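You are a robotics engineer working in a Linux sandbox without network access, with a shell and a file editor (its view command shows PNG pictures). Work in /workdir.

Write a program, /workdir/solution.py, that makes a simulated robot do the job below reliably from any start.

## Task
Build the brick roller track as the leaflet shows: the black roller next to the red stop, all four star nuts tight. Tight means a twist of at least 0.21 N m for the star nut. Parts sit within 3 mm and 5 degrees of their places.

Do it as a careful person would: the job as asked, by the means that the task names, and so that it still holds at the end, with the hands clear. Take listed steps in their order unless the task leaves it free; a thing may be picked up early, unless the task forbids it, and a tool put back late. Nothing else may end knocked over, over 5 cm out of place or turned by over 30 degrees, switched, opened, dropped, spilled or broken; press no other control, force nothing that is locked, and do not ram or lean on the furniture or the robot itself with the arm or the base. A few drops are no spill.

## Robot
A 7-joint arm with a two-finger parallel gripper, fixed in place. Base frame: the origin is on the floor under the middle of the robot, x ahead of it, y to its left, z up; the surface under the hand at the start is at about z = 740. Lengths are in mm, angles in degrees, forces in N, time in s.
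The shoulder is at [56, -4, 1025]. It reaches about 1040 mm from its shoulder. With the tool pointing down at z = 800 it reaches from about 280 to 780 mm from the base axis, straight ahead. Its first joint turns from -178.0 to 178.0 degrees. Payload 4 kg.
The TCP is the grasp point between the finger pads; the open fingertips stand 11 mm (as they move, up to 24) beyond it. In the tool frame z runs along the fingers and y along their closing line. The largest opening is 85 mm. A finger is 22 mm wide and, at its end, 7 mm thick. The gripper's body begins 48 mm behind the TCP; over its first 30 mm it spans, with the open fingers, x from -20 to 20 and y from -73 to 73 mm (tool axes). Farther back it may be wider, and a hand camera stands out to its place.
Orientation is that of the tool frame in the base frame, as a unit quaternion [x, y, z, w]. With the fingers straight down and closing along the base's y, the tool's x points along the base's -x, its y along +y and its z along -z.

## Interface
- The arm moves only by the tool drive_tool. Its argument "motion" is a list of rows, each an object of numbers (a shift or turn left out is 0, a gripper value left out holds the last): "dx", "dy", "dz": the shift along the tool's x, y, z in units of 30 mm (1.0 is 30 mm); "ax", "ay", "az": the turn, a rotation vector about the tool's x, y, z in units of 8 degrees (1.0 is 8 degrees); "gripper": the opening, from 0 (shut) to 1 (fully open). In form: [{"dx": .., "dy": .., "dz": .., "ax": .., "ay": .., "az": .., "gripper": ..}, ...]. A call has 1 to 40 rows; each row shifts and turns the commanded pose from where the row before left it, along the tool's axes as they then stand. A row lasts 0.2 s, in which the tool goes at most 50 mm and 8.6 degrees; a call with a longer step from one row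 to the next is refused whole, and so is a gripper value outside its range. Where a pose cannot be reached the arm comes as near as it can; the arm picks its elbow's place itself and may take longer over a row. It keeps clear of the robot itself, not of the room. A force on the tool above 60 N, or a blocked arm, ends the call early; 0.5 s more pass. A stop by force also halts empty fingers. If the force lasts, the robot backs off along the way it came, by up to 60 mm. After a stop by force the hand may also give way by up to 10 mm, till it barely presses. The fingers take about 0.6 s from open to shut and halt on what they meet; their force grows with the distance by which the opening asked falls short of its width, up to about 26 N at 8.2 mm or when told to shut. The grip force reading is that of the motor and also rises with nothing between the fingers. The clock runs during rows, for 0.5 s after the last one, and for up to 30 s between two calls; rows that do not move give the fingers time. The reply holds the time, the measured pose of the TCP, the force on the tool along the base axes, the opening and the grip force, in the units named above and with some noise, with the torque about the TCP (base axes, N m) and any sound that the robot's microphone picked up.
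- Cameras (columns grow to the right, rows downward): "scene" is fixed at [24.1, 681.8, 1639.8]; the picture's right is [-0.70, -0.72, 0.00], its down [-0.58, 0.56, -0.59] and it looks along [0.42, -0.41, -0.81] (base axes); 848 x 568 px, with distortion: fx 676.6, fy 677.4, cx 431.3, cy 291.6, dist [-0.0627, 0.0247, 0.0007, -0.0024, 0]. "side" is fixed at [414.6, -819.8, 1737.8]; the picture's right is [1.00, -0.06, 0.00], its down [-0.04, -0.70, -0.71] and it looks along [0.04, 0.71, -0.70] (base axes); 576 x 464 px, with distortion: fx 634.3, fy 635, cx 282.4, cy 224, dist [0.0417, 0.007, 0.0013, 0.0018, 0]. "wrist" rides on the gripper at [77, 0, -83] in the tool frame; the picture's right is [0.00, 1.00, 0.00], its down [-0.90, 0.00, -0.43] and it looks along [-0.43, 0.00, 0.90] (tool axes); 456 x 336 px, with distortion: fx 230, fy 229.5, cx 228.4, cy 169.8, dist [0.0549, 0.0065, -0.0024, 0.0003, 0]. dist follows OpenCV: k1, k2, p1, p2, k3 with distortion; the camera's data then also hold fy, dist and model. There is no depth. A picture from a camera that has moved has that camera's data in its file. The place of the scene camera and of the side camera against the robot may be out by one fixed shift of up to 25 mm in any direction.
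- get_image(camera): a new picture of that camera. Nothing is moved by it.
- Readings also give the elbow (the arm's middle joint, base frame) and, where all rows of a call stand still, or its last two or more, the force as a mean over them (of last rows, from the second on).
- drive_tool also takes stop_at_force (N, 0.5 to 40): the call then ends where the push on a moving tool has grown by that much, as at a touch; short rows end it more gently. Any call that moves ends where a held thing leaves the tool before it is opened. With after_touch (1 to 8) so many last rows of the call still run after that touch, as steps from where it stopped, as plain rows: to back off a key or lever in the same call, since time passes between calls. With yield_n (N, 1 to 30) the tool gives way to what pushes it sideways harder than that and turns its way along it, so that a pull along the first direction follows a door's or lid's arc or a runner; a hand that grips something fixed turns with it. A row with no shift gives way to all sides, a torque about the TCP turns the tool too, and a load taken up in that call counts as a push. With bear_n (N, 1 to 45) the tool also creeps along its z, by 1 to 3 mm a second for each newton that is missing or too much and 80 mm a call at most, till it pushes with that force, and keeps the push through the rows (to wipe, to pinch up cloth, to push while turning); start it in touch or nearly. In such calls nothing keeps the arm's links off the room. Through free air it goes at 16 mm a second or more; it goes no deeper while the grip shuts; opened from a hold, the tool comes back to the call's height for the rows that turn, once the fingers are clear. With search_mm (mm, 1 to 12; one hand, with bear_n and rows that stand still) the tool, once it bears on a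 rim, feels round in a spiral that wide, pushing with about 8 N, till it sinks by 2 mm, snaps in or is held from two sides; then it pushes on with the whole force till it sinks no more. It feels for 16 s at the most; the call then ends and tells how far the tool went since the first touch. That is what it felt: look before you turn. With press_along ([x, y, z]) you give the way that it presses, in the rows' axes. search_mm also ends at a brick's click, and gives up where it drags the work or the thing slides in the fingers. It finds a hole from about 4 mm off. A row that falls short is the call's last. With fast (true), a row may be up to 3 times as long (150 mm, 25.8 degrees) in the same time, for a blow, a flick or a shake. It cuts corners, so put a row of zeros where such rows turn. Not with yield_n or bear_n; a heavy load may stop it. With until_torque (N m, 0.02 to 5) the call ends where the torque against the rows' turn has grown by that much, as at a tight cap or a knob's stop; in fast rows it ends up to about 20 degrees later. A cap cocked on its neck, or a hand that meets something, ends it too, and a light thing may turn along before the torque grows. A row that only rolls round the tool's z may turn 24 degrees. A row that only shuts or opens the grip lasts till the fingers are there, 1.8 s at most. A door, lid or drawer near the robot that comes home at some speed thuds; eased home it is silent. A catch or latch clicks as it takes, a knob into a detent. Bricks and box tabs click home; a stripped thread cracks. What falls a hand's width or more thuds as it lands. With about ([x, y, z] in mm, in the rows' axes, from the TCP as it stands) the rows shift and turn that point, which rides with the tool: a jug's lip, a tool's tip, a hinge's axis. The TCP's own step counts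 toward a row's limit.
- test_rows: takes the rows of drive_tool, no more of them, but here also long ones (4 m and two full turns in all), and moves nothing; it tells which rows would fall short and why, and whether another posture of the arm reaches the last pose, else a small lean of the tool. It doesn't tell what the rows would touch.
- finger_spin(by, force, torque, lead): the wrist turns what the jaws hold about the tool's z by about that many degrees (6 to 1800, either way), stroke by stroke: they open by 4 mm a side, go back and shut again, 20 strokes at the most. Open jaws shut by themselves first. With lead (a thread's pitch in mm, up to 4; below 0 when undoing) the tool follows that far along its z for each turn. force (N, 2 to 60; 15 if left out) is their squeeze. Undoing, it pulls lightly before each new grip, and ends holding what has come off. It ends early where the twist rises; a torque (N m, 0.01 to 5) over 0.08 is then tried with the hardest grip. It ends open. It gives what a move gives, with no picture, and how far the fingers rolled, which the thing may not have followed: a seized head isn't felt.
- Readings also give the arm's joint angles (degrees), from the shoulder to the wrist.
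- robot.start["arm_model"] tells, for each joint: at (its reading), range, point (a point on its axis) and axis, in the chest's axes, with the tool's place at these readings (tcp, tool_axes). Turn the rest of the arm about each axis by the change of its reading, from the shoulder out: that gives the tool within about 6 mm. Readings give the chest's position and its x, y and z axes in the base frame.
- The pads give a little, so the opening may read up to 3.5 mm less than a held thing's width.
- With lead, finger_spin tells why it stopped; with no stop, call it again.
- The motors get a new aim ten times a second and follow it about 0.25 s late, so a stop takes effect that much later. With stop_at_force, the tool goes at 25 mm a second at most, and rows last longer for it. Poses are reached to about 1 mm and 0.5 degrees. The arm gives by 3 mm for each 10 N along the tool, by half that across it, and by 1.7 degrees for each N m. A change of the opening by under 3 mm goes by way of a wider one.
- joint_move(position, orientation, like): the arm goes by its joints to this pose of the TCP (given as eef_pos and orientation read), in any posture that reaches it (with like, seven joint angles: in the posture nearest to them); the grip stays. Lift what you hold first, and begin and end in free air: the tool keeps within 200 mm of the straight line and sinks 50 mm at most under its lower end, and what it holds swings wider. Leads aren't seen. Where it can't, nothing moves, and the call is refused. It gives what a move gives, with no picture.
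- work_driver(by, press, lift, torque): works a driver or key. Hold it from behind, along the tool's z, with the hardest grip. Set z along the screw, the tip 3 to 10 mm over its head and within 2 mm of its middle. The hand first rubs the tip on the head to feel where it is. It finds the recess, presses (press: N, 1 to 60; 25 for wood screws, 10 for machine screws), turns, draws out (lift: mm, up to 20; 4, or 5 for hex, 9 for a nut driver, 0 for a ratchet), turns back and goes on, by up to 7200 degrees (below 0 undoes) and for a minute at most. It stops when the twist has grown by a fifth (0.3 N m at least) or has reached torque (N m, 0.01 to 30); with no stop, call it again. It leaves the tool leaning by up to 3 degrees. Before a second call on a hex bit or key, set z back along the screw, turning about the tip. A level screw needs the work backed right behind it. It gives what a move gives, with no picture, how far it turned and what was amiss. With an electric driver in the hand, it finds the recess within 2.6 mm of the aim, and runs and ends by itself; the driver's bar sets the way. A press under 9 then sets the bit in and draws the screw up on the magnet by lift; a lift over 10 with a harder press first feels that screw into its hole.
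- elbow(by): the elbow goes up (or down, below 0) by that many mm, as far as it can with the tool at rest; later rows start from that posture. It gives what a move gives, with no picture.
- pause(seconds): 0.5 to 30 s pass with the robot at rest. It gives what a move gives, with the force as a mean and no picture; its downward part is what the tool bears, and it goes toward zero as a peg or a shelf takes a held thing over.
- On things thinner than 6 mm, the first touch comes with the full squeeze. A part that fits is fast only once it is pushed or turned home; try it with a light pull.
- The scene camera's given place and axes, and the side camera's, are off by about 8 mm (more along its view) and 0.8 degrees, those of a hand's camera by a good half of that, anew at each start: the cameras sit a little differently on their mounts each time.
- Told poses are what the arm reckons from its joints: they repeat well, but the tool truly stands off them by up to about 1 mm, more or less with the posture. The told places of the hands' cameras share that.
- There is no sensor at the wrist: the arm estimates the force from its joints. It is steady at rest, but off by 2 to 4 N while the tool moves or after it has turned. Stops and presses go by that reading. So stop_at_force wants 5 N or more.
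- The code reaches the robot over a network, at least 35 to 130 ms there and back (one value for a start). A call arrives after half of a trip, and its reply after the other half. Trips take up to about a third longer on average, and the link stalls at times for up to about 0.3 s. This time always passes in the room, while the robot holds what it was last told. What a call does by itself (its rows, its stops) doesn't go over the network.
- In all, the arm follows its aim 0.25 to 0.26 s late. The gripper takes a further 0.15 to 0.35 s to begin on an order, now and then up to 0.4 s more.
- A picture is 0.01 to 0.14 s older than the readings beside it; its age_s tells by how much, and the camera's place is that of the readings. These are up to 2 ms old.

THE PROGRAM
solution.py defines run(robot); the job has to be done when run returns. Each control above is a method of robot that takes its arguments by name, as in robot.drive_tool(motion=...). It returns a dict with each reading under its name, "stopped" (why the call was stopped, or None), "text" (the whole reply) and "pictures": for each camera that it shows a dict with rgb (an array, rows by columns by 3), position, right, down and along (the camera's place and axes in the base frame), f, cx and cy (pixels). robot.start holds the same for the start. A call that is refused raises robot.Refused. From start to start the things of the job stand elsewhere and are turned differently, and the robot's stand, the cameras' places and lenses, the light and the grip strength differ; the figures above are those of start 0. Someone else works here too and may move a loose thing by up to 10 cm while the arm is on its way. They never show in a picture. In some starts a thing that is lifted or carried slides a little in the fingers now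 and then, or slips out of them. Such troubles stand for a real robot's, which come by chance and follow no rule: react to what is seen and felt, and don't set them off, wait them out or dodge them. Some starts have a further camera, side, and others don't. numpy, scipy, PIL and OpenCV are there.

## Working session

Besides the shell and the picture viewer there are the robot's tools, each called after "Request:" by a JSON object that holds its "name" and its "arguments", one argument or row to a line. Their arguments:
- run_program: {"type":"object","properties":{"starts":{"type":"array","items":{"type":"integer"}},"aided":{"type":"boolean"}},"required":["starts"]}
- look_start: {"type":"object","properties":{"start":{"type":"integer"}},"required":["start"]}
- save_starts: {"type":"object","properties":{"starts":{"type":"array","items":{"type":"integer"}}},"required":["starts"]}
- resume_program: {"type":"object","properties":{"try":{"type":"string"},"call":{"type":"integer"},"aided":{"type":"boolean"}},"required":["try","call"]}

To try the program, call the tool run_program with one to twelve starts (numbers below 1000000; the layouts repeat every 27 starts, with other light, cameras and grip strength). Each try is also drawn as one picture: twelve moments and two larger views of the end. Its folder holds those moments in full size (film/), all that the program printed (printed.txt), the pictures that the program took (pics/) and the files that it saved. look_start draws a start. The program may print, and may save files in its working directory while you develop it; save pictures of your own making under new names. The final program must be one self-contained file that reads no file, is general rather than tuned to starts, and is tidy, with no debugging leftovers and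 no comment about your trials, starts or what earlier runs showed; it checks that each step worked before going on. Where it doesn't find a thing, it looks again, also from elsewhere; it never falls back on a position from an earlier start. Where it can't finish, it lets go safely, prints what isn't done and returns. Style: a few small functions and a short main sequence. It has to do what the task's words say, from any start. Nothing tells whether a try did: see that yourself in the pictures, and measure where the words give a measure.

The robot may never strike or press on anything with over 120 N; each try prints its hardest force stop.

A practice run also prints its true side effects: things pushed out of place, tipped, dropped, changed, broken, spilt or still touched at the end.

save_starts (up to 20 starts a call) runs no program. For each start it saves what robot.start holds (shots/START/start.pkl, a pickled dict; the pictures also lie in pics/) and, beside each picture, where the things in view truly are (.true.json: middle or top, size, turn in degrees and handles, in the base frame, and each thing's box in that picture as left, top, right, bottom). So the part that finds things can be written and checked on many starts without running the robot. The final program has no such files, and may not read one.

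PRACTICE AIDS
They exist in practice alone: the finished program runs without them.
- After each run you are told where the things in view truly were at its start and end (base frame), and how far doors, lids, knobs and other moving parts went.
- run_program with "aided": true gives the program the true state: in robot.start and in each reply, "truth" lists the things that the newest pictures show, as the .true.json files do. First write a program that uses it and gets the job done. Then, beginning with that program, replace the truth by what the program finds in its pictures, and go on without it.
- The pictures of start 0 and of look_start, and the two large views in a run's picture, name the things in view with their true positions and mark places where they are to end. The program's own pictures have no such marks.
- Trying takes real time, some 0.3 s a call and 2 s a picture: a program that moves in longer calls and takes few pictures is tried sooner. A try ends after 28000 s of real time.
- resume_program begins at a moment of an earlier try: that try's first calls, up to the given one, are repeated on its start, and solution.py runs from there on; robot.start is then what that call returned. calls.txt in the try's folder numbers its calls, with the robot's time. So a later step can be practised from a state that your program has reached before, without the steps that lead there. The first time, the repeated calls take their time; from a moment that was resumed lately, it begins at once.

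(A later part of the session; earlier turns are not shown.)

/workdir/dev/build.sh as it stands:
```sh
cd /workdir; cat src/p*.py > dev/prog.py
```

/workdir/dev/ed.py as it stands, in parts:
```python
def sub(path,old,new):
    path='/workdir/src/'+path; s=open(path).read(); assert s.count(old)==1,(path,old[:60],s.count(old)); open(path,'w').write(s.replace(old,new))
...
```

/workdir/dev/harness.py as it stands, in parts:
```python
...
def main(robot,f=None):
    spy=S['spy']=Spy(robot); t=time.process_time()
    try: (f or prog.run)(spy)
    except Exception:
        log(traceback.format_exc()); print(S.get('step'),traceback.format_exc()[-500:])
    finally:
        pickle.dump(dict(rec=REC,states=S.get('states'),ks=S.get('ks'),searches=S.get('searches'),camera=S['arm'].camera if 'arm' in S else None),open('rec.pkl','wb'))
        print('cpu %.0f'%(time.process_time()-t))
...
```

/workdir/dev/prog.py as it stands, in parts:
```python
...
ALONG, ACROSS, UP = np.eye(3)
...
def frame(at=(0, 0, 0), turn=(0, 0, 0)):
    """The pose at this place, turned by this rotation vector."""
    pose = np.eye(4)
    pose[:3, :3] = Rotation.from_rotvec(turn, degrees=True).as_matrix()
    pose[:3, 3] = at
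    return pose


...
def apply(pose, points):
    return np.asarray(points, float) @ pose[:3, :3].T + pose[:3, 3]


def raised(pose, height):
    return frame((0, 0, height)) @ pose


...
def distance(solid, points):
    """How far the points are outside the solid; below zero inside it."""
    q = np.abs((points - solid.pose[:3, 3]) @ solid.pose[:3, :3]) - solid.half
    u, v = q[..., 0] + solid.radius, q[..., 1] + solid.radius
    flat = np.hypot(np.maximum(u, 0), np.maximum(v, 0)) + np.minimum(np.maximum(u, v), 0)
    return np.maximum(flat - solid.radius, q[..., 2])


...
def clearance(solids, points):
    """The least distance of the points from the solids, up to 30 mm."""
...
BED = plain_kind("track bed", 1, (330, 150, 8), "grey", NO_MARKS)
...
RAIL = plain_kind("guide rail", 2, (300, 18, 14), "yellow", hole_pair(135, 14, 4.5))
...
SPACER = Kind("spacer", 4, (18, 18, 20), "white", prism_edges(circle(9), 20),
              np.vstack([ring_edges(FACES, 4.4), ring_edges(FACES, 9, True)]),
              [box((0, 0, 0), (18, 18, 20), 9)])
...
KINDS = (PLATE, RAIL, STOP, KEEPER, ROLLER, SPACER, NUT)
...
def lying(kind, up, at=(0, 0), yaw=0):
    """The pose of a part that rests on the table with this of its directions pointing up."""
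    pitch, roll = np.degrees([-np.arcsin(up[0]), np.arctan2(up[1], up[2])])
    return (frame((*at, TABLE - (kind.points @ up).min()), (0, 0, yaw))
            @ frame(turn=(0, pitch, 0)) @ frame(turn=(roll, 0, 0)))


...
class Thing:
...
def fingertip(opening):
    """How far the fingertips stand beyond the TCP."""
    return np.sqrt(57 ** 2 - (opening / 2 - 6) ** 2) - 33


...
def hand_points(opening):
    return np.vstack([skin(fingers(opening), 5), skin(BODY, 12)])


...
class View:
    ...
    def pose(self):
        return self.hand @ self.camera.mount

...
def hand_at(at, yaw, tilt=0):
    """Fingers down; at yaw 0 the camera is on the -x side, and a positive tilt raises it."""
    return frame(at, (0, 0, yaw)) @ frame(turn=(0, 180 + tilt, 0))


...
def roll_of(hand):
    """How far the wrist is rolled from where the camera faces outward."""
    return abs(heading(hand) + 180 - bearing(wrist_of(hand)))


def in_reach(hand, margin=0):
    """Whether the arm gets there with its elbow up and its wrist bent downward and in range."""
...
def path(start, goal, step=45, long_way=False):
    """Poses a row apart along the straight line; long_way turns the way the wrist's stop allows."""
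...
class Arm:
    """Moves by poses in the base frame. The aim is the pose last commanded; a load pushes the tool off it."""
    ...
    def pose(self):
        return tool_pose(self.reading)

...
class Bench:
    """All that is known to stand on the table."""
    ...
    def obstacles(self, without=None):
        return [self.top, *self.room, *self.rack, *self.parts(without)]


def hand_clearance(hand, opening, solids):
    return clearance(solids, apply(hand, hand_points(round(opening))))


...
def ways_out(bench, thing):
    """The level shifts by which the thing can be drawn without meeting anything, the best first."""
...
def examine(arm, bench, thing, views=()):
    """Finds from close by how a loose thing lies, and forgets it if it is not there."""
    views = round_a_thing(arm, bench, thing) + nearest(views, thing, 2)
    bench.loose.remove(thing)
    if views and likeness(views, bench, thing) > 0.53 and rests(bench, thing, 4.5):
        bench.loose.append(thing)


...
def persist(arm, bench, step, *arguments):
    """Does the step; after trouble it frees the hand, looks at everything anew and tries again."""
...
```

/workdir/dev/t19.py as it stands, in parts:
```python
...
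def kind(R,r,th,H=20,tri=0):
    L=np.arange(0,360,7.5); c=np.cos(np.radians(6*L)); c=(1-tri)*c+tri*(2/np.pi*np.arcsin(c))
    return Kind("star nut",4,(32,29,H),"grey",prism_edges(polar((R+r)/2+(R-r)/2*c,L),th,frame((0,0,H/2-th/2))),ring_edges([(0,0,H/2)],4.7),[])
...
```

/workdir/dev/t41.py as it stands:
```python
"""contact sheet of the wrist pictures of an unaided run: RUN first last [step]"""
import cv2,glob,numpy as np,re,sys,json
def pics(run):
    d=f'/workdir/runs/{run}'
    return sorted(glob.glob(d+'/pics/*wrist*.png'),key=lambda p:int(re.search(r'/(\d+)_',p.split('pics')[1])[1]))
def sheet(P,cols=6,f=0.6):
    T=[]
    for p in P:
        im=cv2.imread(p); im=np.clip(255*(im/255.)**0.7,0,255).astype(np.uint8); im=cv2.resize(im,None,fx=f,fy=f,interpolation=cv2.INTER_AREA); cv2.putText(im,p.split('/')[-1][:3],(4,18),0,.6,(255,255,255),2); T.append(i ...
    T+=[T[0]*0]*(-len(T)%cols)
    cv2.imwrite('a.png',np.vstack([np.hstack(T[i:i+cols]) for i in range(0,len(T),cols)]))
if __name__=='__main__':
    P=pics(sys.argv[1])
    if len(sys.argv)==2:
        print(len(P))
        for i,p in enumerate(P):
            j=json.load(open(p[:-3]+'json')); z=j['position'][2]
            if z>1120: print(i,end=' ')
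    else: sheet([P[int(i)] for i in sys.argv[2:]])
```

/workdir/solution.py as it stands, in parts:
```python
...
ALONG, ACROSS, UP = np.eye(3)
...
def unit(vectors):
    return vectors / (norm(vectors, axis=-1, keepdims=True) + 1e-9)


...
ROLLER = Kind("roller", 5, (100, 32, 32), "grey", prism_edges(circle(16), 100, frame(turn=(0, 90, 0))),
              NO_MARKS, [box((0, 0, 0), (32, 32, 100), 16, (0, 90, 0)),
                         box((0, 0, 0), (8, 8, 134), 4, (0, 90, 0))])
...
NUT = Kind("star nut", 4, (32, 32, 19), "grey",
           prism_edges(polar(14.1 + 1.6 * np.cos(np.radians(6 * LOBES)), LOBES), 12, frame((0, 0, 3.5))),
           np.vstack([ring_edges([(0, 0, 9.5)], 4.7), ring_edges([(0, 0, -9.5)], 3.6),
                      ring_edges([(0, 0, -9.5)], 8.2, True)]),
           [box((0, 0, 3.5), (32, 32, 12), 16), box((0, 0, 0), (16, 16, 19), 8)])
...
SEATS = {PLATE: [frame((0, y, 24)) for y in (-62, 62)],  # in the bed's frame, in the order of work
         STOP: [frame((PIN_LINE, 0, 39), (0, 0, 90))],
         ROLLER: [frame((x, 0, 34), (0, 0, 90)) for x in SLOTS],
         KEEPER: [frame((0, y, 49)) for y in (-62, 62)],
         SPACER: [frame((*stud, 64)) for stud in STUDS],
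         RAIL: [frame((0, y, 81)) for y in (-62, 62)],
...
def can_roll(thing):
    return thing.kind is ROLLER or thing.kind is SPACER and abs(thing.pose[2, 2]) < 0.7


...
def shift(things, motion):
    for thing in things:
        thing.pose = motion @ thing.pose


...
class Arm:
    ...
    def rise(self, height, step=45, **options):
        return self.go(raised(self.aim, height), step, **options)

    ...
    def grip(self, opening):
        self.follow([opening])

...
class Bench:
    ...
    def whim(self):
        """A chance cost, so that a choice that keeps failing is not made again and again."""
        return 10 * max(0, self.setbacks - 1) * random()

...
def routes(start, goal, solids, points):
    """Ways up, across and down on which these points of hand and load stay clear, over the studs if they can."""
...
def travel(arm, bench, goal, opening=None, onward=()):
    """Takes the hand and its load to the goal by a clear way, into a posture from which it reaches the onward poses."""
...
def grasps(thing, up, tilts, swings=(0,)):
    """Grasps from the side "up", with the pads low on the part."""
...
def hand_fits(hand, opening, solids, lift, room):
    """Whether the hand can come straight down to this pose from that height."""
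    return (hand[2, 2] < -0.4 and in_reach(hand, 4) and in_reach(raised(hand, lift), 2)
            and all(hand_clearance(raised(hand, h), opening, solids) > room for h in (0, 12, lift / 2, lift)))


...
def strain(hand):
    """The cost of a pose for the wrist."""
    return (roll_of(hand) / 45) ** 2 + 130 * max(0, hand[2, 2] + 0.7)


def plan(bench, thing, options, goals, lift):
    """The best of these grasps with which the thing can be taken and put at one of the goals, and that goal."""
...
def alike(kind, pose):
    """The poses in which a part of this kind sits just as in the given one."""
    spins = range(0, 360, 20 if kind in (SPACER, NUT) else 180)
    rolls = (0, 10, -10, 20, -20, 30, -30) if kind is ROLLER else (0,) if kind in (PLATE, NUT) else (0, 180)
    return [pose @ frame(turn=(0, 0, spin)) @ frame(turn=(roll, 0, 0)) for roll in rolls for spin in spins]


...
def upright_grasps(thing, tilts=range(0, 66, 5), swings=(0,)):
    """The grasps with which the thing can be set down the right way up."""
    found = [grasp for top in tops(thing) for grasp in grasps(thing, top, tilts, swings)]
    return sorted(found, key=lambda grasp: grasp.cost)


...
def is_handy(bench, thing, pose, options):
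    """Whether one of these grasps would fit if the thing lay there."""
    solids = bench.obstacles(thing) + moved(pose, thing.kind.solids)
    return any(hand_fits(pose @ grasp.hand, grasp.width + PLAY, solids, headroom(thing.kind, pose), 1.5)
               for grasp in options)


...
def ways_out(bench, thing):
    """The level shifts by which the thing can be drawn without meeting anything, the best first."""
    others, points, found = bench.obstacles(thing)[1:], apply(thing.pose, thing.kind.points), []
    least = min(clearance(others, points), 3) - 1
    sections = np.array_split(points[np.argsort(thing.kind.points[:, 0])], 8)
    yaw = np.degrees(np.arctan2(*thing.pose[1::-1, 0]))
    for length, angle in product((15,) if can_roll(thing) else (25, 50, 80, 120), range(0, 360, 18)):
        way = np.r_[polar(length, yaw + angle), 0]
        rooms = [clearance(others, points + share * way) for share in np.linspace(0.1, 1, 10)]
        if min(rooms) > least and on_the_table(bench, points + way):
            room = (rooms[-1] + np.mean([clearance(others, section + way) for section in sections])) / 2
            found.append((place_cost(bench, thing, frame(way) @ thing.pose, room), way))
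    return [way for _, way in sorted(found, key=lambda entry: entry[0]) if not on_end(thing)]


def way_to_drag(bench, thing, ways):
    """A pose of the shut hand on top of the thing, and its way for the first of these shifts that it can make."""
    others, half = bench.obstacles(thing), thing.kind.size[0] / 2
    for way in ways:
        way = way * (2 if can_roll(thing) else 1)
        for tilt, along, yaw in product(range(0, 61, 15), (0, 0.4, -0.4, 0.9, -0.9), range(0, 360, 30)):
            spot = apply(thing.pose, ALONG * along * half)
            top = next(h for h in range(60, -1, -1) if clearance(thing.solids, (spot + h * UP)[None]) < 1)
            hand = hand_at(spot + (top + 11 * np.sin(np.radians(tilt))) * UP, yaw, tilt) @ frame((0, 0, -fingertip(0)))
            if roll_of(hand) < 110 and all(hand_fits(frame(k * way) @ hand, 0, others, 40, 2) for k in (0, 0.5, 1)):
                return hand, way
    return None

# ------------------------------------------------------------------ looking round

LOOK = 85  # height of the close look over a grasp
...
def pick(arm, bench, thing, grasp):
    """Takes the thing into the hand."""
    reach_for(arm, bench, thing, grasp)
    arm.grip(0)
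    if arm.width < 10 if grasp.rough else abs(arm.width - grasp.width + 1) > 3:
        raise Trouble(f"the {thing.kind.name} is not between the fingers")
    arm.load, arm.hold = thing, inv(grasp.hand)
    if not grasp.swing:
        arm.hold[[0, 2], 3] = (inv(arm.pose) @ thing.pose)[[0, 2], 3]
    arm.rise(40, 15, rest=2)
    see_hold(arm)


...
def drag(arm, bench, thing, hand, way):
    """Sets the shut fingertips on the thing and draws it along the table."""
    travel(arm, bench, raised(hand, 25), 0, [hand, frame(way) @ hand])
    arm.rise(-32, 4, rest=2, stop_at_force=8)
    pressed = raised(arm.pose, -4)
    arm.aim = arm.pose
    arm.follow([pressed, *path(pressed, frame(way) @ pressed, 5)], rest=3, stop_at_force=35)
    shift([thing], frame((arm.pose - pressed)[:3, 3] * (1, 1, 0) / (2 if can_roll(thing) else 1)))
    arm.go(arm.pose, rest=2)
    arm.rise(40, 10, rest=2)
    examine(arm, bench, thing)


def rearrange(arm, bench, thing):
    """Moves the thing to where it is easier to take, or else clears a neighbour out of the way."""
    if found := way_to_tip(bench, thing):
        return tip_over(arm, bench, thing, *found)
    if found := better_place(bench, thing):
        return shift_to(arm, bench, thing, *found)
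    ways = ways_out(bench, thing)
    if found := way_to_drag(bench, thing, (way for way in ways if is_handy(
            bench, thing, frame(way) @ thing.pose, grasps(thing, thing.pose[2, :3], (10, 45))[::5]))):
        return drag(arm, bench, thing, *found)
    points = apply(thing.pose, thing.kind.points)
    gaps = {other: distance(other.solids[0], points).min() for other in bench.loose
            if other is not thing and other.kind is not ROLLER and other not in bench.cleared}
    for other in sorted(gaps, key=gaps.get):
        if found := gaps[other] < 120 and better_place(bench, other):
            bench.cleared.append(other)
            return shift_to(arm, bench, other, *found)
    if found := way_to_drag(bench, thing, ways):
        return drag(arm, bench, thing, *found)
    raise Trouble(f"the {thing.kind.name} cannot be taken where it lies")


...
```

View /workdir/dev/a.png

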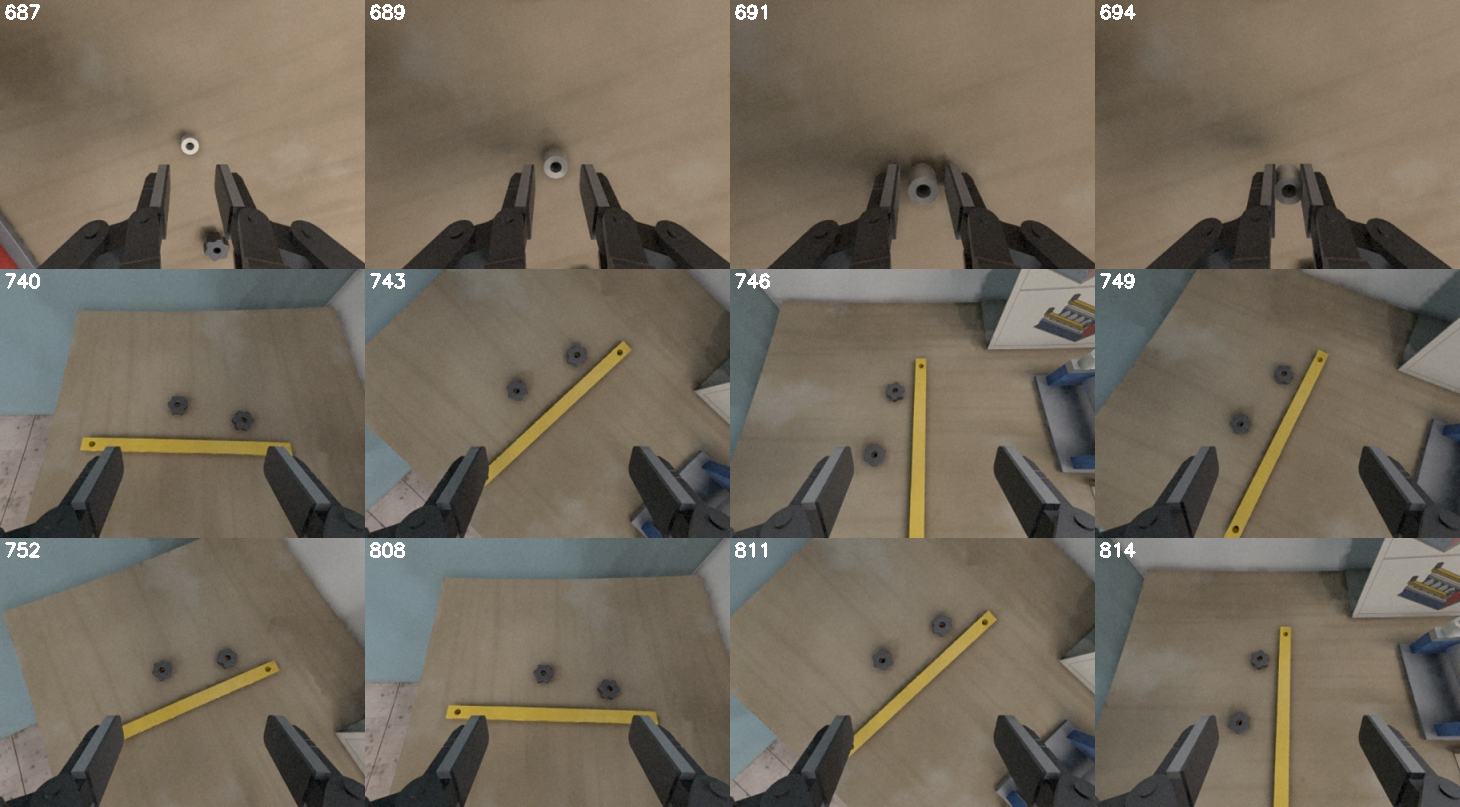

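```bash
cd /workdir/dev; export OMP_NUM_THREADS=1; cat > b85.py <<'E'
import pickle,numpy as np,prog
from prog import *
np.set_printoptions(precision=1,suppress=True,linewidth=200)
KN={k.name:k for k in KINDS}
def load(at=(694,18),yaw=135,up=ACROSS,kind=SPACER):
    mount,wood,bp,top,room,rack,loose,seated=pickle.load(open('/workdir/dev/b85.pkl','rb'))
    b=Bench(Thing(BED,bp),top,room); b.rack=rack
    b.loose=[Thing(KN[n],p,k,a) for n,p,k,a in loose[:-1]]; b.seated=[Thing(KN[n],p,k,a) for n,p,k,a in seated]
    t=Thing(kind,lying(kind,up,at,yaw),astray=True); b.loose.append(t); b.mount,b.wood=mount,wood
    return b,t
E
cat > t44.py <<'E'
from b85 import *
import time
b,t=load(); others=b.obstacles(t)
print('foot',apply(b.room[0].pose,(-15,0,-150)), 'ways',[w.round().tolist() for w in ways_out(b,t)])
print('stud',apply(b.bed.pose,(135,62,99)))
top=t.pose[:3,3]+9*UP
res=[]
for yaw,tilt,lean in product(range(0,360,15),range(-20,61,10),range(-50,51,10)):
    h=hand_at(top+(11*np.sin(np.radians(abs(tilt)))+8*np.sin(np.radians(abs(lean))))*UP,yaw,tilt)@frame(turn=(lean,0,0))@frame((0,0,-fingertip(0)))
    if in_reach(h,4):
        c=min(hand_clearance(raised(h,z),0,others) for z in(0,12,20,40))
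        if c>0: res.append((round(c,1),yaw,tilt,lean,round(roll_of(h))))
print('drag',sorted(res)[::-1][:30])
res=[]
for yaw,tilt,lean in product(range(0,360,15),range(-20,61,10),range(-30,31,10)):
    h=hand_at(t.pose[:3,3]+6*UP,yaw,tilt)@frame(turn=(lean,0,0))@frame((0,0,8-fingertip(27)))
    if in_reach(h,4):
        c=min(hand_clearance(raised(h,z),39,others) for z in(0,12,42,85))
        if c>-3: res.append((round(c,1),yaw,tilt,lean,round(roll_of(h))))
print('grasp',sorted(res)[::-1][:30])
E
time python3 t44.py; python3 t41.py 053_start85 204 205 206 207 213 214 234 254 373 >/dev/null;  python3 - <<'E'
from t41 import *
P=pics('053_start85'); sheet([P[i] for i in (203,206,213,214,234,373)],3,1.0)
E
```

```text
foot [732. 168. 740.] ways [[13.0, 7.0, 0.0], [13.0, -7.0, 0.0], [15.0, 2.0, 0.0], [15.0, -2.0, 0.0], [11.0, 11.0, 0.0], [11.0, -11.0, 0.0], [7.0, 13.0, 0.0], [7.0, -13.0, 0.0], [2.0, 15.0, 0.0], [2.0, -15.0, 0.0], [-2.0, 15.0, 0.0], [-2.0, -15.0, 0.0]]
stud [669.4   8.6 843. ]
drag [(np.float64(3.7), 180, -10, 50, 8), (np.float64(2.4), 15, -10, -50, 134), (np.float64(2.0), 165, -20, 40, 13), (np.float64(1.8), 180, 0, 50, 21), (np.float64(1.3), 345, -10, 40, 137), (np.float64(1.2), 30, 0, -10, 147), (np.float64(1.0), 330, 30, -30, 150), (np.float64(0.7), 165, -20, 50, 16), (np.float64(0.4), 165, -10, 40, 5), (np.float64(0.3), 150, -20, 20, 26), (np.float64(0.1), 30, -20, -40, 116)]
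grasp []
real	0m13.010s
user	0m12.954s
sys	0m0.044s
```

View /workdir/dev/a.png

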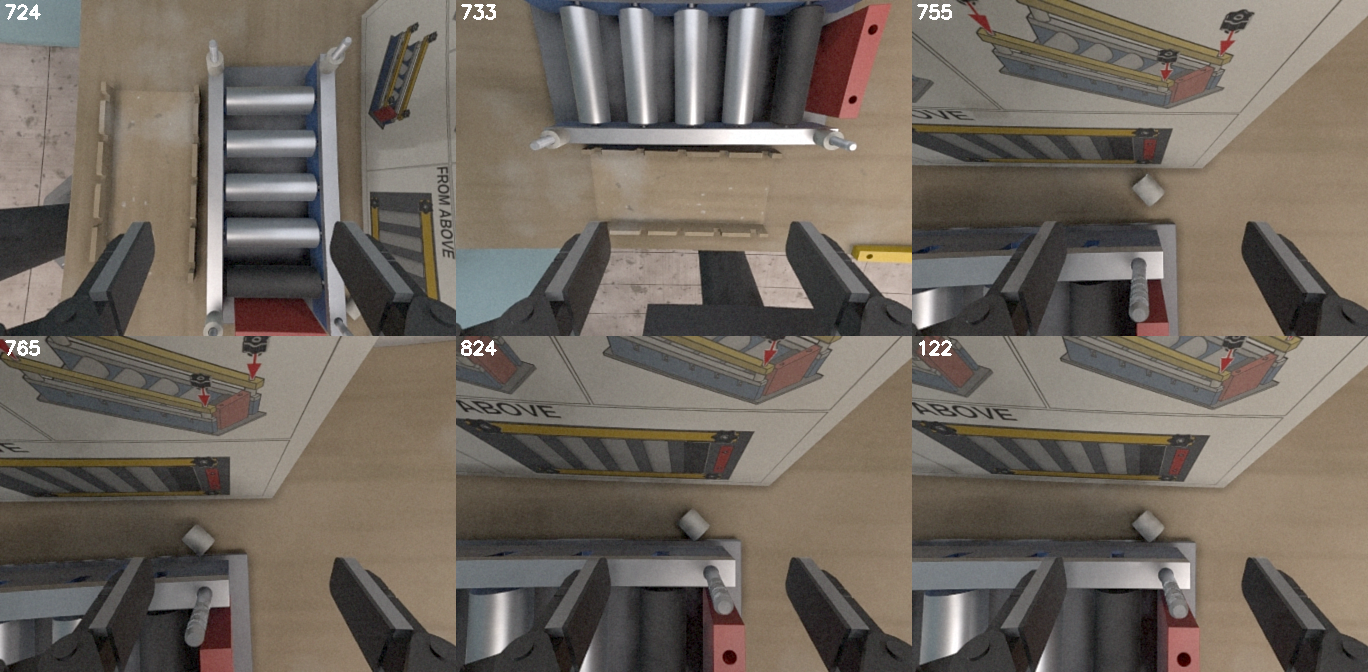

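```bash
cd /workdir/dev; export OMP_NUM_THREADS=1; cat > t45.py <<'E'
from b85 import *
import sys
b,t=load(); others=b.obstacles(t)
for y in map(int,sys.argv[1:]):
  for x in(693,704,715):
    at=np.array([x-(y-18)*0.021,y,749.]); out=[]
    near=[s for s in others if distance(s,at[None])[0]<260]
    for opening,fam in((39,list(product(range(0,360,20),range(10,66,10),[0]))),(36,list(product(range(0,360,10),range(-30,61,5),(-20,-10,0,10,20))))):
        best=(-9,)
        for yaw,tilt,lean in fam:
            h=hand_at(at+6*UP,yaw,tilt)@frame(turn=(lean,0,0))@frame((0,0,8-fingertip(27)))
            if not in_reach(h,4): continue
            P=apply(h,hand_points(opening))
            if distance(b.room[0],P[::7]).min()<best[0] or clearance(near,P[::9])<best[0]: continue
            c=min(clearance(near,P+z*UP) for z in(0,12,42))
            if c>best[0]: best=(round(float(c),1),yaw,tilt,lean,round(roll_of(h)))
        out.append(best)
    print(x,y,out,flush=True)
E
(timeout 200 python3 t45.py -30 8 60 > m1.txt &); timeout 200 python3 t45.py 140 220 310 > m2.txt; sleep 3; cat m1.txt m2.txt; python3 - <<'E'
import json
from t41 import *
P=pics('053_start85')
for i in(213,214): print(json.load(open(P[i][:-3]+'json'))['position'])
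E
sed -n 750,766p ../runs/053_start85/calls.txt
```

```text
693 -30 [(1.8, 260, 30, 0, 97), (3.4, 120, 0, 10, 54)]
704 -30 [(0.8, 260, 40, 0, 101), (3.4, 150, 0, 10, 23)]
715 -30 [(-5.3, 220, 40, 0, 58), (0.6, 160, 15, 10, 12)]
693 8 [(-4.1, 160, 20, 0, 25), (-3.3, 150, 5, 20, 20)]
704 8 [(-3.7, 180, 20, 0, 1), (-0.6, 330, -5, 0, 148)]
715 8 [(-4.5, 160, 30, 0, 27), (-1.6, 150, 5, 20, 21)]
693 60 [(-7.6, 180, 20, 0, 7), (-4.4, 340, 0, 20, 146)]
704 60 [(-3.5, 180, 20, 0, 6), (-2.3, 20, -10, -20, 151)]
715 60 [(-6.9, 200, 30, 0, 19), (-1.1, 340, -10, 10, 146)]
693 140 [(-6.7, 340, 10, 0, 150), (-1.7, 350, 0, 20, 149)]
704 140 [(-3.5, 180, 20, 0, 15), (1.0, 350, -5, 10, 151)]
715 140 [(-4.6, 180, 30, 0, 16), (1.6, 350, -10, 10, 150)]
693 220 [(-5.4, 340, 10, 0, 144), (-2.9, 350, 5, 10, 149)]
704 220 [(-7.3, 180, 20, 0, 23), (2.8, 350, 0, 0, 151)]
715 220 [(-6.6, 180, 20, 0, 22), (3.5, 350, -10, 0, 149)]
693 310 [(-0.2, 100, 10, 0, 111), (2.5, 230, -5, -10, 19)]
704 310 [(-2.6, 140, 50, 0, 86), (2.7, 230, 0, -10, 20)]
715 310 [(-2.3, 220, 20, 0, 17), (3.8, 350, -5, 0, 143)]
[724.5, 1.8, 943.4]
[720.6, -13.5, 944.6]
750 1100.2 s test_rows
751 1104.2 s drive_tool
752 1104.2 s get_image
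753 1134.2 s test_rows
754 1140.2 s drive_tool
755 1140.2 s get_image
756 1140.3 s test_rows
757 1143.0 s drive_tool
758 1143.0 s get_image
759 1143.1 s test_rows
760 1145.8 s drive_tool
761 1145.8 s get_image
762 1145.9 s test_rows
763 1147.6 s drive_tool
764 1147.7 s get_image
765 1147.7 s test_rows
766 1149.9 s drive_tool
```

```bash
cd /workdir/dev; export OMP_NUM_THREADS=1; sed -n 700,722p ../runs/053_start85/calls.txt | tr '\n' ';'; echo; cat > t46.py <<'E'
from b85 import *
import sys,time
b,t=load(); others=b.obstacles(t)
for y in map(int,sys.argv[1:]):
  for x in(693,704,715):
    at=np.array([x-(y-18)*0.021,y,758.]); out=[]
    near=[s for s in others if distance(s,at[None])[0]<260]
    for lim,fam in((110,list(product(range(0,360,30),range(0,61,15),[0]))),(110,list(product(range(0,360,15),range(-20,61,5),[0]))),(150,list(product(range(0,360,15),range(-20,61,10),range(-50,51,10))))):
        best=(-9,)
        for yaw,tilt,lean in fam:
            h=hand_at(at+(11*np.sin(np.radians(abs(tilt)))+8*np.sin(np.radians(abs(lean))))*UP,yaw,tilt)@frame(turn=(lean,0,0))@frame((0,0,-fingertip(0)))
            if not in_reach(h,4) or roll_of(h)>lim: continue
            P=apply(h,hand_points(0))
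            if distance(b.room[0],P[::7]).min()<best[0] or clearance(near,P[::9])<best[0]: continue
            c=min(clearance(near,P+z*UP) for z in(0,12,40))
            if c>best[0]: best=(round(float(c),1),yaw,tilt,lean)
        out.append(best)
    print(x,y,out,flush=True)
E
(timeout 200 python3 t46.py -30 -10 8 30 60 > m1.txt &); timeout 200 python3 t46.py 100 160 250 280 310 > m2.txt; sleep 3; cat m1.txt m2.txt
```

```text
700 1001.8 s drive_tool;701 1001.8 s get_image;702 1031.8 s test_rows;703 1035.4 s drive_tool;704 1035.4 s get_image;705 1046.0 s test_rows;706 1049.9 s drive_tool;707 1052.6 s drive_tool;708 1055.4 s drive_tool;709 1056.5 s drive_tool;710 1058.4 s drive_tool;711 1058.5 s test_rows;712 1062.6 s drive_tool;713 1062.7 s get_image;714 1063.7 s drive_tool;715 1064.4 s drive_tool;716 1065.8 s drive_tool;717 1067.1 s drive_tool;718 1068.9 s joint_move;719 1070.5 s joint_move;720 1072.2 s drive_tool;721 1072.3 s get_image;722 1074.2 s drive_tool;
693 -30 [(11.6, 240, 45, 0), (13.4, 255, 50, 0), (16.7, 330, 40, -50)]
704 -30 [(15.5, 240, 45, 0), (16.9, 255, 55, 0), (19.6, 300, 60, -30)]
715 -30 [(16.3, 240, 60, 0), (16.3, 240, 60, 0), (16.9, 255, 50, -20)]
693 -10 [(3.3, 240, 60, 0), (7.4, 255, 60, 0), (8.4, 255, 60, 10)]
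704 -10 [(9.9, 240, 60, 0), (12.2, 255, 55, 0), (15.5, 210, 60, 40)]
715 -10 [(10.2, 240, 60, 0), (10.2, 240, 60, 0), (14.7, 285, 60, -40)]
693 8 [(-0.4, 270, 30, 0), (0.0, 270, 25, 0), (4.4, 180, 0, 50)]
704 8 [(-4.1, 210, 15, 0), (2.3, 255, 60, 0), (11.5, 165, -10, 40)]
715 8 [(-3.4, 240, 60, 0), (0.8, 255, 60, 0), (12.2, 165, 0, 40)]
693 30 [(-2.0, 240, 0, 0), (-2.0, 75, 0, 0), (1.5, 345, -10, 40)]
704 30 [(-4.1, 240, 15, 0), (-2.2, 180, 20, 0), (5.4, 165, -20, 50)]
715 30 [(-4.9, 240, 30, 0), (-2.2, 180, 25, 0), (7.6, 165, -10, 50)]
693 60 [(-2.0, 90, 0, 0), (-2.0, 285, 0, 0), (1.6, 345, -10, 40)]
704 60 [(-4.1, 240, 15, 0), (-1.8, 180, 20, 0), (5.1, 345, -10, 20)]
715 60 [(-4.9, 240, 30, 0), (-2.1, 210, 20, 0), (5.5, 345, -20, 20)]
693 100 [(-2.0, 90, 0, 0), (-2.0, 285, 0, 0), (2.0, 345, 0, 20)]
704 100 [(-4.1, 240, 15, 0), (-1.4, 180, 20, 0), (5.1, 345, -10, 20)]
715 100 [(1.8, 180, 30, 0), (4.0, 180, 25, 0), (7.3, 345, -10, 10)]
693 160 [(-2.0, 90, 0, 0), (-2.0, 285, 0, 0), (3.0, 345, 0, 20)]
704 160 [(-3.1, 180, 15, 0), (-1.4, 180, 20, 0), (5.1, 345, -10, 20)]
715 160 [(1.8, 180, 30, 0), (4.0, 180, 25, 0), (8.8, 0, -10, 30)]
693 250 [(-2.0, 120, 0, 0), (-2.0, 285, 0, 0), (0.6, 330, 10, 0)]
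704 250 [(-2.7, 270, 0, 0), (-2.4, 120, 5, 0), (2.3, 345, 0, -10)]
715 250 [(-3.9, 120, 15, 0), (-0.3, 315, -10, 0), (5.1, 330, 0, -10)]
693 280 [(-3.3, 300, 15, 0), (-3.3, 300, 15, 0), (-0.2, 30, -20, -40)]
704 280 [(-3.9, 240, 0, 0), (-2.6, 120, 55, 0), (2.7, 210, 0, -50)]
715 280 [(-3.2, 120, 45, 0), (-2.8, 120, 35, 0), (6.7, 225, -10, -40)]
693 310 [(10.0, 120, 45, 0), (10.0, 120, 40, 0), (12.9, 165, 60, -30)]
704 310 [(6.3, 120, 30, 0), (11.9, 135, 60, 0), (17.0, 60, 30, 50)]
715 310 [(1.6, 150, 60, 0), (12.1, 135, 60, 0), (19.2, 75, 40, 40)]
```

```bash
cd /workdir; cp -r src dev/src_053; cp solution.py dev/solution_053.py; cat dev/ed.py; grep -ln "def way_to_drag\|def drag\|def rearrange" src/*; python3 - <<'E'
import glob
def edit(old,new):
    hit=[f for f in glob.glob('/workdir/src/p*.py') if old in open(f).read()]
    assert len(hit)==1,(old,hit); s=open(hit[0]).read(); assert s.count(old)==1; open(hit[0],'w').write(s.replace(old,new))
edit("product((15,) if can_roll(thing) else (25, 50, 80, 120), range(0, 360, 18))","product((15,) if thing.kind is ROLLER else (25, 50, 80, 120), range(0, 360, 18))")
s=open('/workdir/solution.py').read(); a=s.index('def way_to_drag'); b=s.index('# ------------------------------------------------------------------ looking round')
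edit(s[a:b].rstrip('\n')+'\n','''def touches(bench, thing, leans):
    """Poses of the shut hand on top of the thing, leaning sideways by one of these angles; the most upright first."""
    others, half, found = bench.obstacles(thing), thing.kind.size[0] / 2, []
    for along in (0, 0.4, -0.4, 0.9, -0.9):
        spot = apply(thing.pose, ALONG * along * half)
        top = next(h for h in range(60, -1, -1) if clearance(thing.solids, (spot + h * UP)[None]) < 1)
        for tilt, lean, yaw in product((-10, 0, 15, 30, 45, 60), leans, range(0, 360, 15)):
            corner = np.sin(np.radians(np.abs((tilt, lean)))) @ (11, 8)
            tip = hand_at(spot + (top + corner) * UP, yaw, tilt) @ frame(turn=(lean, 0, 0))
            hand = tip @ frame((0, 0, -fingertip(0)))
            if hand_fits(hand, 0, others, LOOK, 2):
                found.append((abs(tilt) + 2 * abs(lean) + 15 * abs(along) + 4 * strain(hand) + bench.whim(), hand))
    return [hand for _, hand in sorted(found, key=lambda entry: entry[0])]


def way_to_drag(bench, thing, ways, leans=(0,)):
    """A pose of the shut hand on top of the thing, and its way for the first of these shifts that it can make.

    What rolls under the fingertips is drawn only a little way at a time.
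    """
    others = bench.obstacles(thing)
    for way, hand in product(ways, touches(bench, thing, leans)):
        way = 30 * unit(way) if can_roll(thing) else way
        if all(hand_fits(frame(k * way) @ hand, 0, others, LOOK, 2) for k in (1, 0.5)):
            return hand, way
    return None
''')
edit('''    travel(arm, bench, raised(hand, 25), 0, [hand, frame(way) @ hand])
''','''    arm.grip(0)
    travel(arm, bench, raised(hand, 25), onward=[hand, frame(way) @ hand])
''')
edit('''    arm.rise(40, 10, rest=2)
    examine''','''    arm.rise(LOOK, 10, rest=2)
    examine''')
edit('''    ways = ways_out(bench, thing)
    if found := way_to_drag(bench, thing, (way for way in ways if is_handy(
            bench, thing, frame(way) @ thing.pose, grasps(thing, thing.pose[2, :3], (10, 45))[::5]))):
''','''    ways, options = ways_out(bench, thing), grasps(thing, thing.pose[2, :3], (10, 45))[::5]
    freeing = [way for way in ways if is_handy(bench, thing, frame(way) @ thing.pose, options)]
    if found := way_to_drag(bench, thing, freeing):
''')
edit("    if found := way_to_drag(bench, thing, ways):\n","    if found := way_to_drag(bench, thing, freeing + ways, leans=(0, 20, -20, 40, -40, 50, -50)):\n")
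E
sh dev/build.sh; cd dev; export OMP_NUM_THREADS=1; cat > t47.py <<'E'
from b85 import *
import sys,time
log=[]
def drag(arm,b,t,hand,way):
    ok=next(routes(hand_at((600,0,900),-180,30),raised(hand,25),b.obstacles(),hand_points(0)),None) is not None
    log.append('d%s z%s roll%d%s'%(way[:2].round().astype(int).tolist(),hand[:3,2].round(1).tolist(),roll_of(hand),'' if ok else ' NOROUTE')); shift([t],frame(way/(2 if can_roll(t) else 1)))
def shift_to(arm,b,t,g,place): raise StopIteration
prog.drag=drag; prog.shift_to=shift_to
for a in sys.argv[1:]:
    x,y,yaw,k=a.split(','); kind={'s':SPACER,'u':SPACER,'n':NUT}[k]
    b,t=load((float(x),float(y)),float(yaw),ACROSS if k=='s' else UP,kind); log.clear(); t0=time.time(); end='rounds'
    for _ in range(8):
        if plan(b,t,upright_grasps(t),alike(kind,b.bed.pose@SEATS[kind][0]),50): end='PLAN'; break
        try: rearrange(None,b,t)
        except StopIteration: end='SHIFT'; break
        except Trouble: end='STUCK'; break
    print(a,end,t.pose[:2,3],'%.0fs'%(time.time()-t0),*log,flush=True)
E
(timeout 280 python3 t47.py 695,18,45,s 712,2,45,s 705,60,0,u  > m1.txt 2>&1 &); timeout 280 python3 t47.py 705,270,0,s 704,140,0,n 700,20,0,n > m2.txt 2>&1; sleep 20; cat m1.txt m2.txt
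```

```text
def sub(path,old,new):
    path='/workdir/src/'+path; s=open(path).read(); assert s.count(old)==1,(path,old[:60],s.count(old)); open(path,'w').write(s.replace(old,new))
def between(path,a,b,new):
    path='/workdir/src/'+path; s=open(path).read(); i=s.index(a); j=s.index(b,i) if b else len(s); open(path,'w').write(s[:i]+new+s[j:])
src/p4_plan.py
src/p5_work.py
695,18,45,s SHIFT [697.3 -26.4] 40s d[5, -30] z[0.0, 0.7, -0.8] roll5 d[5, -30] z[0.2, 0.8, -0.5] roll101 d[-5, -30] z[0.1, 0.5, -0.9] roll91
712,2,45,s SHIFT [698.4 -24.7] 26s d[-14, -27] z[0.2, 0.7, -0.7] roll95 d[-14, -27] z[0.1, 0.5, -0.9] roll91
705,270,0,s STUCK [705. 270.] 12s
704,140,0,n rounds [704.  90.] 123s d[0, -25] z[0.5, -0.0, -0.9] roll15 d[0, -25] z[0.5, -0.0, -0.9] roll13 d[0, 25] z[0.5, -0.0, -0.9] roll10 d[0, -25] z[0.5, -0.0, -0.9] roll13 d[0, 25] z[0.5, -0.0, -0.9] roll10 d[0, -25] z[0.5, -0.0, -0.9] roll13 d[0, 25] z[0.5, -0.0, -0.9] roll10 d[0, -25] z[0.5, -0.0, -0.9] roll13
700,20,0,n PLAN [ 700. -100.] 17s d[0, -120] z[0.2, 0.6, -0.8] roll2
```

```bash
cd /workdir/dev; sed -n 80,200p harness.py; cat ev.sh tr.sh lg.sh; ls ../shots | tr '\n' ' '
```

```text
def cal_after(r,m0,dt,views,th): log('CAL %.1fs'%dt,len(views),len(th),twist(inv(m0)@views[0].camera.mount).round(2),th[0].pose[:2,3].round(1))
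wrap('calibrate',lambda v,t:v[0].camera.mount.copy(),cal_after)
wrap('unwind',lambda *a:log('UNWIND'))
wrap('line_up',lambda *a:log('    lineup'))
for n in('pick','travel','look_closely','tighten','fetch','set_down','free_hand','rearrange','press_home','look_again'): wrap(n)
def nut_before(*a): S['mute']=1
def nut_after(r,c,dt,views,nut,*a):
    S['mute']=0
    if nut.pose[2,3]>800: log('    nut q%.2f'%r,len(views),nut.pose[:3,3].round(1),'%.0f'%(yaw(nut.pose)%60))
wrap('fit_nut',nut_before,nut_after)
KN={k.name:k for k in KINDS+(BED,)}
def mkbench(bp,top,room):
    if len(room)==5: room=[room[1],room[0],box((room[0].pose[0,3]-75,0,1500),(50,3000,880))]+room[2:]
    b=Bench(Thing(BED,bp),top,room[:3]); b.rack=room[3:]; return b
def restore(arm,run,n):
    st=pickle.load(open(f'/workdir/runs/{run}/rec.pkl','rb'))['states'][n]
    arm.camera,bp,top,room,loose,seated=pickle.loads(st)
    S['arm']=arm
    b=mkbench(bp,top,room); b.loose=[Thing(KN[n],p,k) for n,p,k in loose]; b.seated=[Thing(KN[n],p,k) for n,p,k in seated]
    return b
def main(robot,f=None):
    spy=S['spy']=Spy(robot); t=time.process_time()
    try: (f or prog.run)(spy)
    except Exception:
        log(traceback.format_exc()); print(S.get('step'),traceback.format_exc()[-500:])
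    finally:
        pickle.dump(dict(rec=REC,states=S.get('states'),ks=S.get('ks'),searches=S.get('searches'),camera=S['arm'].camera if 'arm' in S else None),open('rec.pkl','wb'))
        print('cpu %.0f'%(time.process_time()-t))
globals().update({k:v for k,v in vars(prog).items() if callable(v) and not k.startswith('_')})
def resumed(robot,run,n):
    """arm and bench at the step that began at call n of the run; the arm is where the resumed call left it"""
    now=robot.start; robot.start=pickle.load(open('/workdir/shots/%s/start.pkl'%run.split('start')[1],'rb'))
    arm=Arm(robot); arm.reading=robot.last=now if 'eef_pos' in now else robot.pause(seconds=0.5); arm.aim=arm.pose
    S['k']=pickle.load(open(f'/workdir/runs/{run}/rec.pkl','rb'))['ks'][n]-1
    return arm,restore(arm,run,n)
def practise(seed,chance,kinds=None,skip_nuts=True,along=0.7,start=0):
    """dev only: let go of parts on their way, to practise finding and righting them"""
    rng=np.random.default_rng(seed); follow=Arm.follow; trav=prog.travel; done=set()
    def travel(arm,bench,goal,opening=None,onward=()):
        if not arm.load or S['step'] in done: return trav(arm,bench,goal,opening,onward)
        done.add(S['step'])
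        if rng.random()>chance.get(arm.load.kind.name.split()[-1],0): return trav(arm,bench,goal,opening,onward)
        def cut(self,moves,opening=None,rest=0,**o):
            if len(moves)<4 or not rest: return follow(self,moves,opening,rest,**o)
            Arm.follow=follow
            k=int(len(moves)*(rng.uniform(start,1) if rng.random()<along else 0.15*rng.random()))
            if k: follow(self,moves[:k])
            log('DROP',S['step'],k,len(moves),self.pose[:3,3].round())
            follow(self,moves[max(0,k-1):k+3],self.width+10); self.grip(0)
            raise Trouble('practice drop')
        Arm.follow=cut
        try: return trav(arm,bench,goal,opening,onward)
        finally: Arm.follow=follow
    prog.travel=travel
    if skip_nuts:
        st=list(prog.steps()); st=[s for s in st if 'tight' not in s[0] and 'after star' not in s[0]]; prog.steps=lambda:st
    per=prog.persist
    def persist(arm,bench,step,*a):
        try: return per(arm,bench,step,*a)
        except Trouble:
            print('FAILED',S['step'])
            if a and a[0] in(PLATE,KEEPER,RAIL) : raise
    prog.persist=persist
def quiet():
    prog.print=lambda *a: None if a[0]=='Trouble:' else print(str(a)[:60])
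for n in('drag','shift_to'): wrap(n,lambda arm,b,t,x,y,n=n:log(n.upper(),t.kind.name,t.pose[:3,3].round(),'up',t.pose[2,:3].round(2),'->',y.round() if y.ndim==1 else (y[:3,3].round(),y[2,:3].round(2))))
wrap('tip_over',lambda arm,b,t,g,e:log('TIP',t.kind.name,t.pose[:3,3].round()))
def snap(b): return pickle.dumps((None,b.bed.pose,b.top,b.room+b.rack,[(t.kind.name,t.pose,t.black) for t in b.loose],[(t.kind.name,t.pose,t.black) for t in b.seated]))
_sight=prog.sightings
def sightings(views,bench,kind):
    ids={id(v.picture) for v in views}; t=time.process_time(); m=S.get('hush'); S['hush']=1
    S.setdefault('searches',[]).append(dict(n=S['spy'].n,kind=kind.name,bench=snap(bench),views=[r['n'] for r in REC if id(r['pic']) in ids]))
    for thing in _sight(views,bench,kind):
        S['hush']=0; log('  SIGHT %.0fs'%(time.process_time()-t),kind.name,'q%.2f'%getattr(thing,'q',0),thing.pose[:3,3].round(),thing.pose[2,:3].round(2)); yield thing
    S['hush']=0; log('  SIGHT none more',kind.name)
prog.sightings=sightings
# ev.sh RUN [pattern] : events of a run
grep -E "^DROP|^DRAG|^TIP|^SHIFT|^STEP|^TROUBLE|SIGHT|  lie |^  #" /workdir/runs/$1/log.txt | awk '/^  #/{n=$1;next} /^STEP/{s=$0;f=0;next} {t=$0; sub(/TROUBLE in [a-z_]* /,"T:",t); sub(/ from \[[^]]*\]/,"",t); gsub(/  +/," ",t); gsub(/\[ /,"[",t); if(t!=l&&t!="T:practice drop"){if(!f)print s; f=1; print " "n,substr(t,1,110)}; l=t}'
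# tr.sh RUN_startN : the troubles of a run with step and call number
awk '/^STEP/{s=$0} /^  #/{n=$1} /^TROUBLE/{t=$0; sub(/TROUBLE in [a-z_]* /,"",t); if(t!=l||n!=m)print s,n,substr($0,12,70); l=t;m=n}' /workdir/runs/$1/log.txt
# lg.sh RUN FROM TO : compact log between two call numbers
awk -v a=$2 -v b=${3:-99999} '/^  #/{n=substr($1,2)+0} n>=a&&n<=b' /workdir/runs/$1/log.txt | sed -e 's/ T\[[^]]*\]//' -e 's/j\[[^]]*\]//' -e 's/  */ /g' -e 's/\[ /[/g' -e 's/,//g' -e "s/{'stop_at_force': /SF/" -e 's/: the force on the tool.*//' | cut -c1-150
0 1 10 11 12 13 14 15 16 17 18 19 2 20 21 22 23 24 25 26 27 28 29 3 30 31 32 33 34 35 36 37 38 39 4 40 5 54 6 62 7 8 9 
```

Request:
{"name": "save_starts", "arguments": {
  "starts": [85]
}}

```text
shots/85: start.pkl, pics/000_scene.true.json, pics/000_wrist.true.json, pics/000_side.true.json
```

```bash
cd /workdir; python3 - <<'E'
import sys; sys.path.insert(0,'dev')
from ed import *
sub('p4_plan.py',"(25, 50, 80, 120), range(0, 360, 18))","(25, 50, 80, 120, 220), range(0, 360, 18))")
sub('p4_plan.py',"if hand_fits(hand, 0, others, LOOK, 2):","if hand_fits(hand, 0, others, LOOK, 1):")
sub('p4_plan.py',"others, LOOK, 2) for k in (1, 0.5)","others, LOOK, 1) for k in (1, 0.5)")
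sub('p5_work.py',"    if found := way_to_drag(bench, thing, freeing + ways, leans=(0, 20, -20, 40, -40, 50, -50)):\n","    if found := way_to_drag(bench, thing, [30 * unit(way) for way in freeing] + ways, (0, 15, -15, 35, -35, 50, -50)):\n")
E
sh dev/build.sh; cat > dev/w85.py <<'E'
import sys,pickle; sys.path.insert(0,'/workdir/dev')
import harness,prog,b85
from prog import *
def go(robot):
    now=robot.start; robot.start=pickle.load(open('/workdir/shots/85/start.pkl','rb'))
    arm=Arm(robot); arm.reading=robot.last=now if 'eef_pos' in now else robot.pause(seconds=0.5); arm.aim=arm.pose
    bench,t=b85.load((712,2)); arm.camera.mount,arm.camera.wood=bench.mount,bench.wood
    bench.loose.remove(t); harness.S['arm']=arm; harness.S['k']=12
    for r in bench.loose:
        if r.kind is RAIL and r.pose[1,3]>0: r.pose=lying(RAIL,UP,(557,500),178)
    t.pose=lying(SPACER,ACROSS,AT,45); bench.loose.append(t); prog.examine(arm,bench,t)
    prog.TRIES=3
    prog.persist(arm,bench,prog.mount,SPACER,SEATS[SPACER][3],False)
AT=(712,2)
def run(robot): harness.main(robot,go)
E
cp dev/w85.py solution.py; cd dev; export OMP_NUM_THREADS=1; nohup python3 t47.py 705,270,0,s 704,140,0,n 705,60,0,u 695,290,30,s 712,200,0,n 694,120,0,s > m2.txt 2>&1 &
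```

```text
(no output)
```

Request:
{"name": "resume_program", "arguments": {
  "try": "053_start85",
  "call": 703,
  "aided": true
}}

```text
start 85: the program ran to its end; ended at 1348 s after 145 calls; force stops 0; side effects: none; picture: runs/055_start85/film.png
truly, at the start (base frame, mm): track bed middle [622.0, 142.0, 791.0], turned -89.0 degrees; slotted side plate middle [548.0, 369.0, 760.0], turned 7.0 degrees; keeper bar middle [559.0, 424.0, 745.0], turned 0.0 degrees; guide rail middle [634.0, 473.0, 747.0], turned 179.0 degrees; slotted side plate middle [554.0, -76.0, 760.0], turned 2.0 degrees; keeper bar middle [544.0, -120.0, 745.0], turned -1.0 degrees; guide rail middle [362.0, -260.0, 747.0], turned -89.0 degrees; steel roller middle [455.0, 151.0, 759.0], turned -90.0 degrees; steel roller middle [455.0, 99.0, 759.0], turned -90.0 degrees; steel roller middle [455.0, 47.0, 759.0], turned -90.0 degrees; steel roller middle [455.0, 254.0, 759.0], turned -90.0 degrees; brake roller middle [455.0, 203.0, 759.0], turned -90.0 degrees; end stop middle [448.0, -12.0, 775.0], turned -98.0 degrees; spacer middle [554.0, 624.0, 750.0], turned 156.0 degrees; spacer middle [668.0, -262.0, 750.0], turned 8.0 degrees; spacer middle [416.0, 461.0, 750.0], turned -172.0 degrees
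truly, at the end (base frame, mm): track bed middle [604.0, 142.0, 791.0], turned -89.0 degrees; slotted side plate middle [666.0, 143.0, 768.0], turned 91.0 degrees; keeper bar middle [666.0, 143.0, 793.0], turned 91.0 degrees; guide rail middle [557.0, 500.0, 747.0], turned 178.0 degrees; slotted side plate middle [541.0, 141.0, 768.0], turned 91.0 degrees; keeper bar middle [542.0, 141.0, 793.0], turned 91.0 degrees; guide rail middle [362.0, -260.0, 747.0], turned -89.0 degrees; steel roller middle [603.0, 143.0, 778.0], turned -89.0 degrees; steel roller middle [605.0, 91.0, 778.0], turned -89.0 degrees; steel roller middle [602.0, 247.0, 778.0], turned -89.0 degrees; steel roller middle [603.0, 195.0, 778.0], turned -89.0 degrees; brake roller middle [606.0, 38.0, 778.0], turned -89.0 degrees; end stop middle [607.0, 0.0, 783.0], turned -89.0 degrees; spacer middle [539.0, 275.0, 808.0], turned 69.0 degrees; spacer middle [709.0, 2.0, 748.0], turned 108.0 degrees; spacer middle [664.0, 278.0, 808.0], turned 156.0 degrees
Trouble: no spacer was found
Trouble: no spacer was found
Trouble: stopped in row 1: the held thing left the tool; the commanded pose is now the measured one
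spacer 3 st):
  File "/workdir/dev/harness.py", line 102, in main
    try: (f or prog.run)(spy)
         ~~~~~~~~~~~~~~~^^^^^
  File "solution.py", line 13, in go
    prog.persist(arm,bench,prog.mount,SPACER,SEATS[SPACER][3],False)
    ~~~~~~~~~~~~^^^^^^^^^^^^^^^^^^^^^^^^^^^^^^^^^^^^^^^^^^^^^^^^^^^^
  File "/workdir/dev/harness.py", line 35, in g
    try: r=f(*a,**k)
           ~^^^^^^^^
  File "/workdir/dev/prog.py", line 1739, in persist
    raise Trouble("too many tries")
prog.Trouble: too many tries

cpu 118
```

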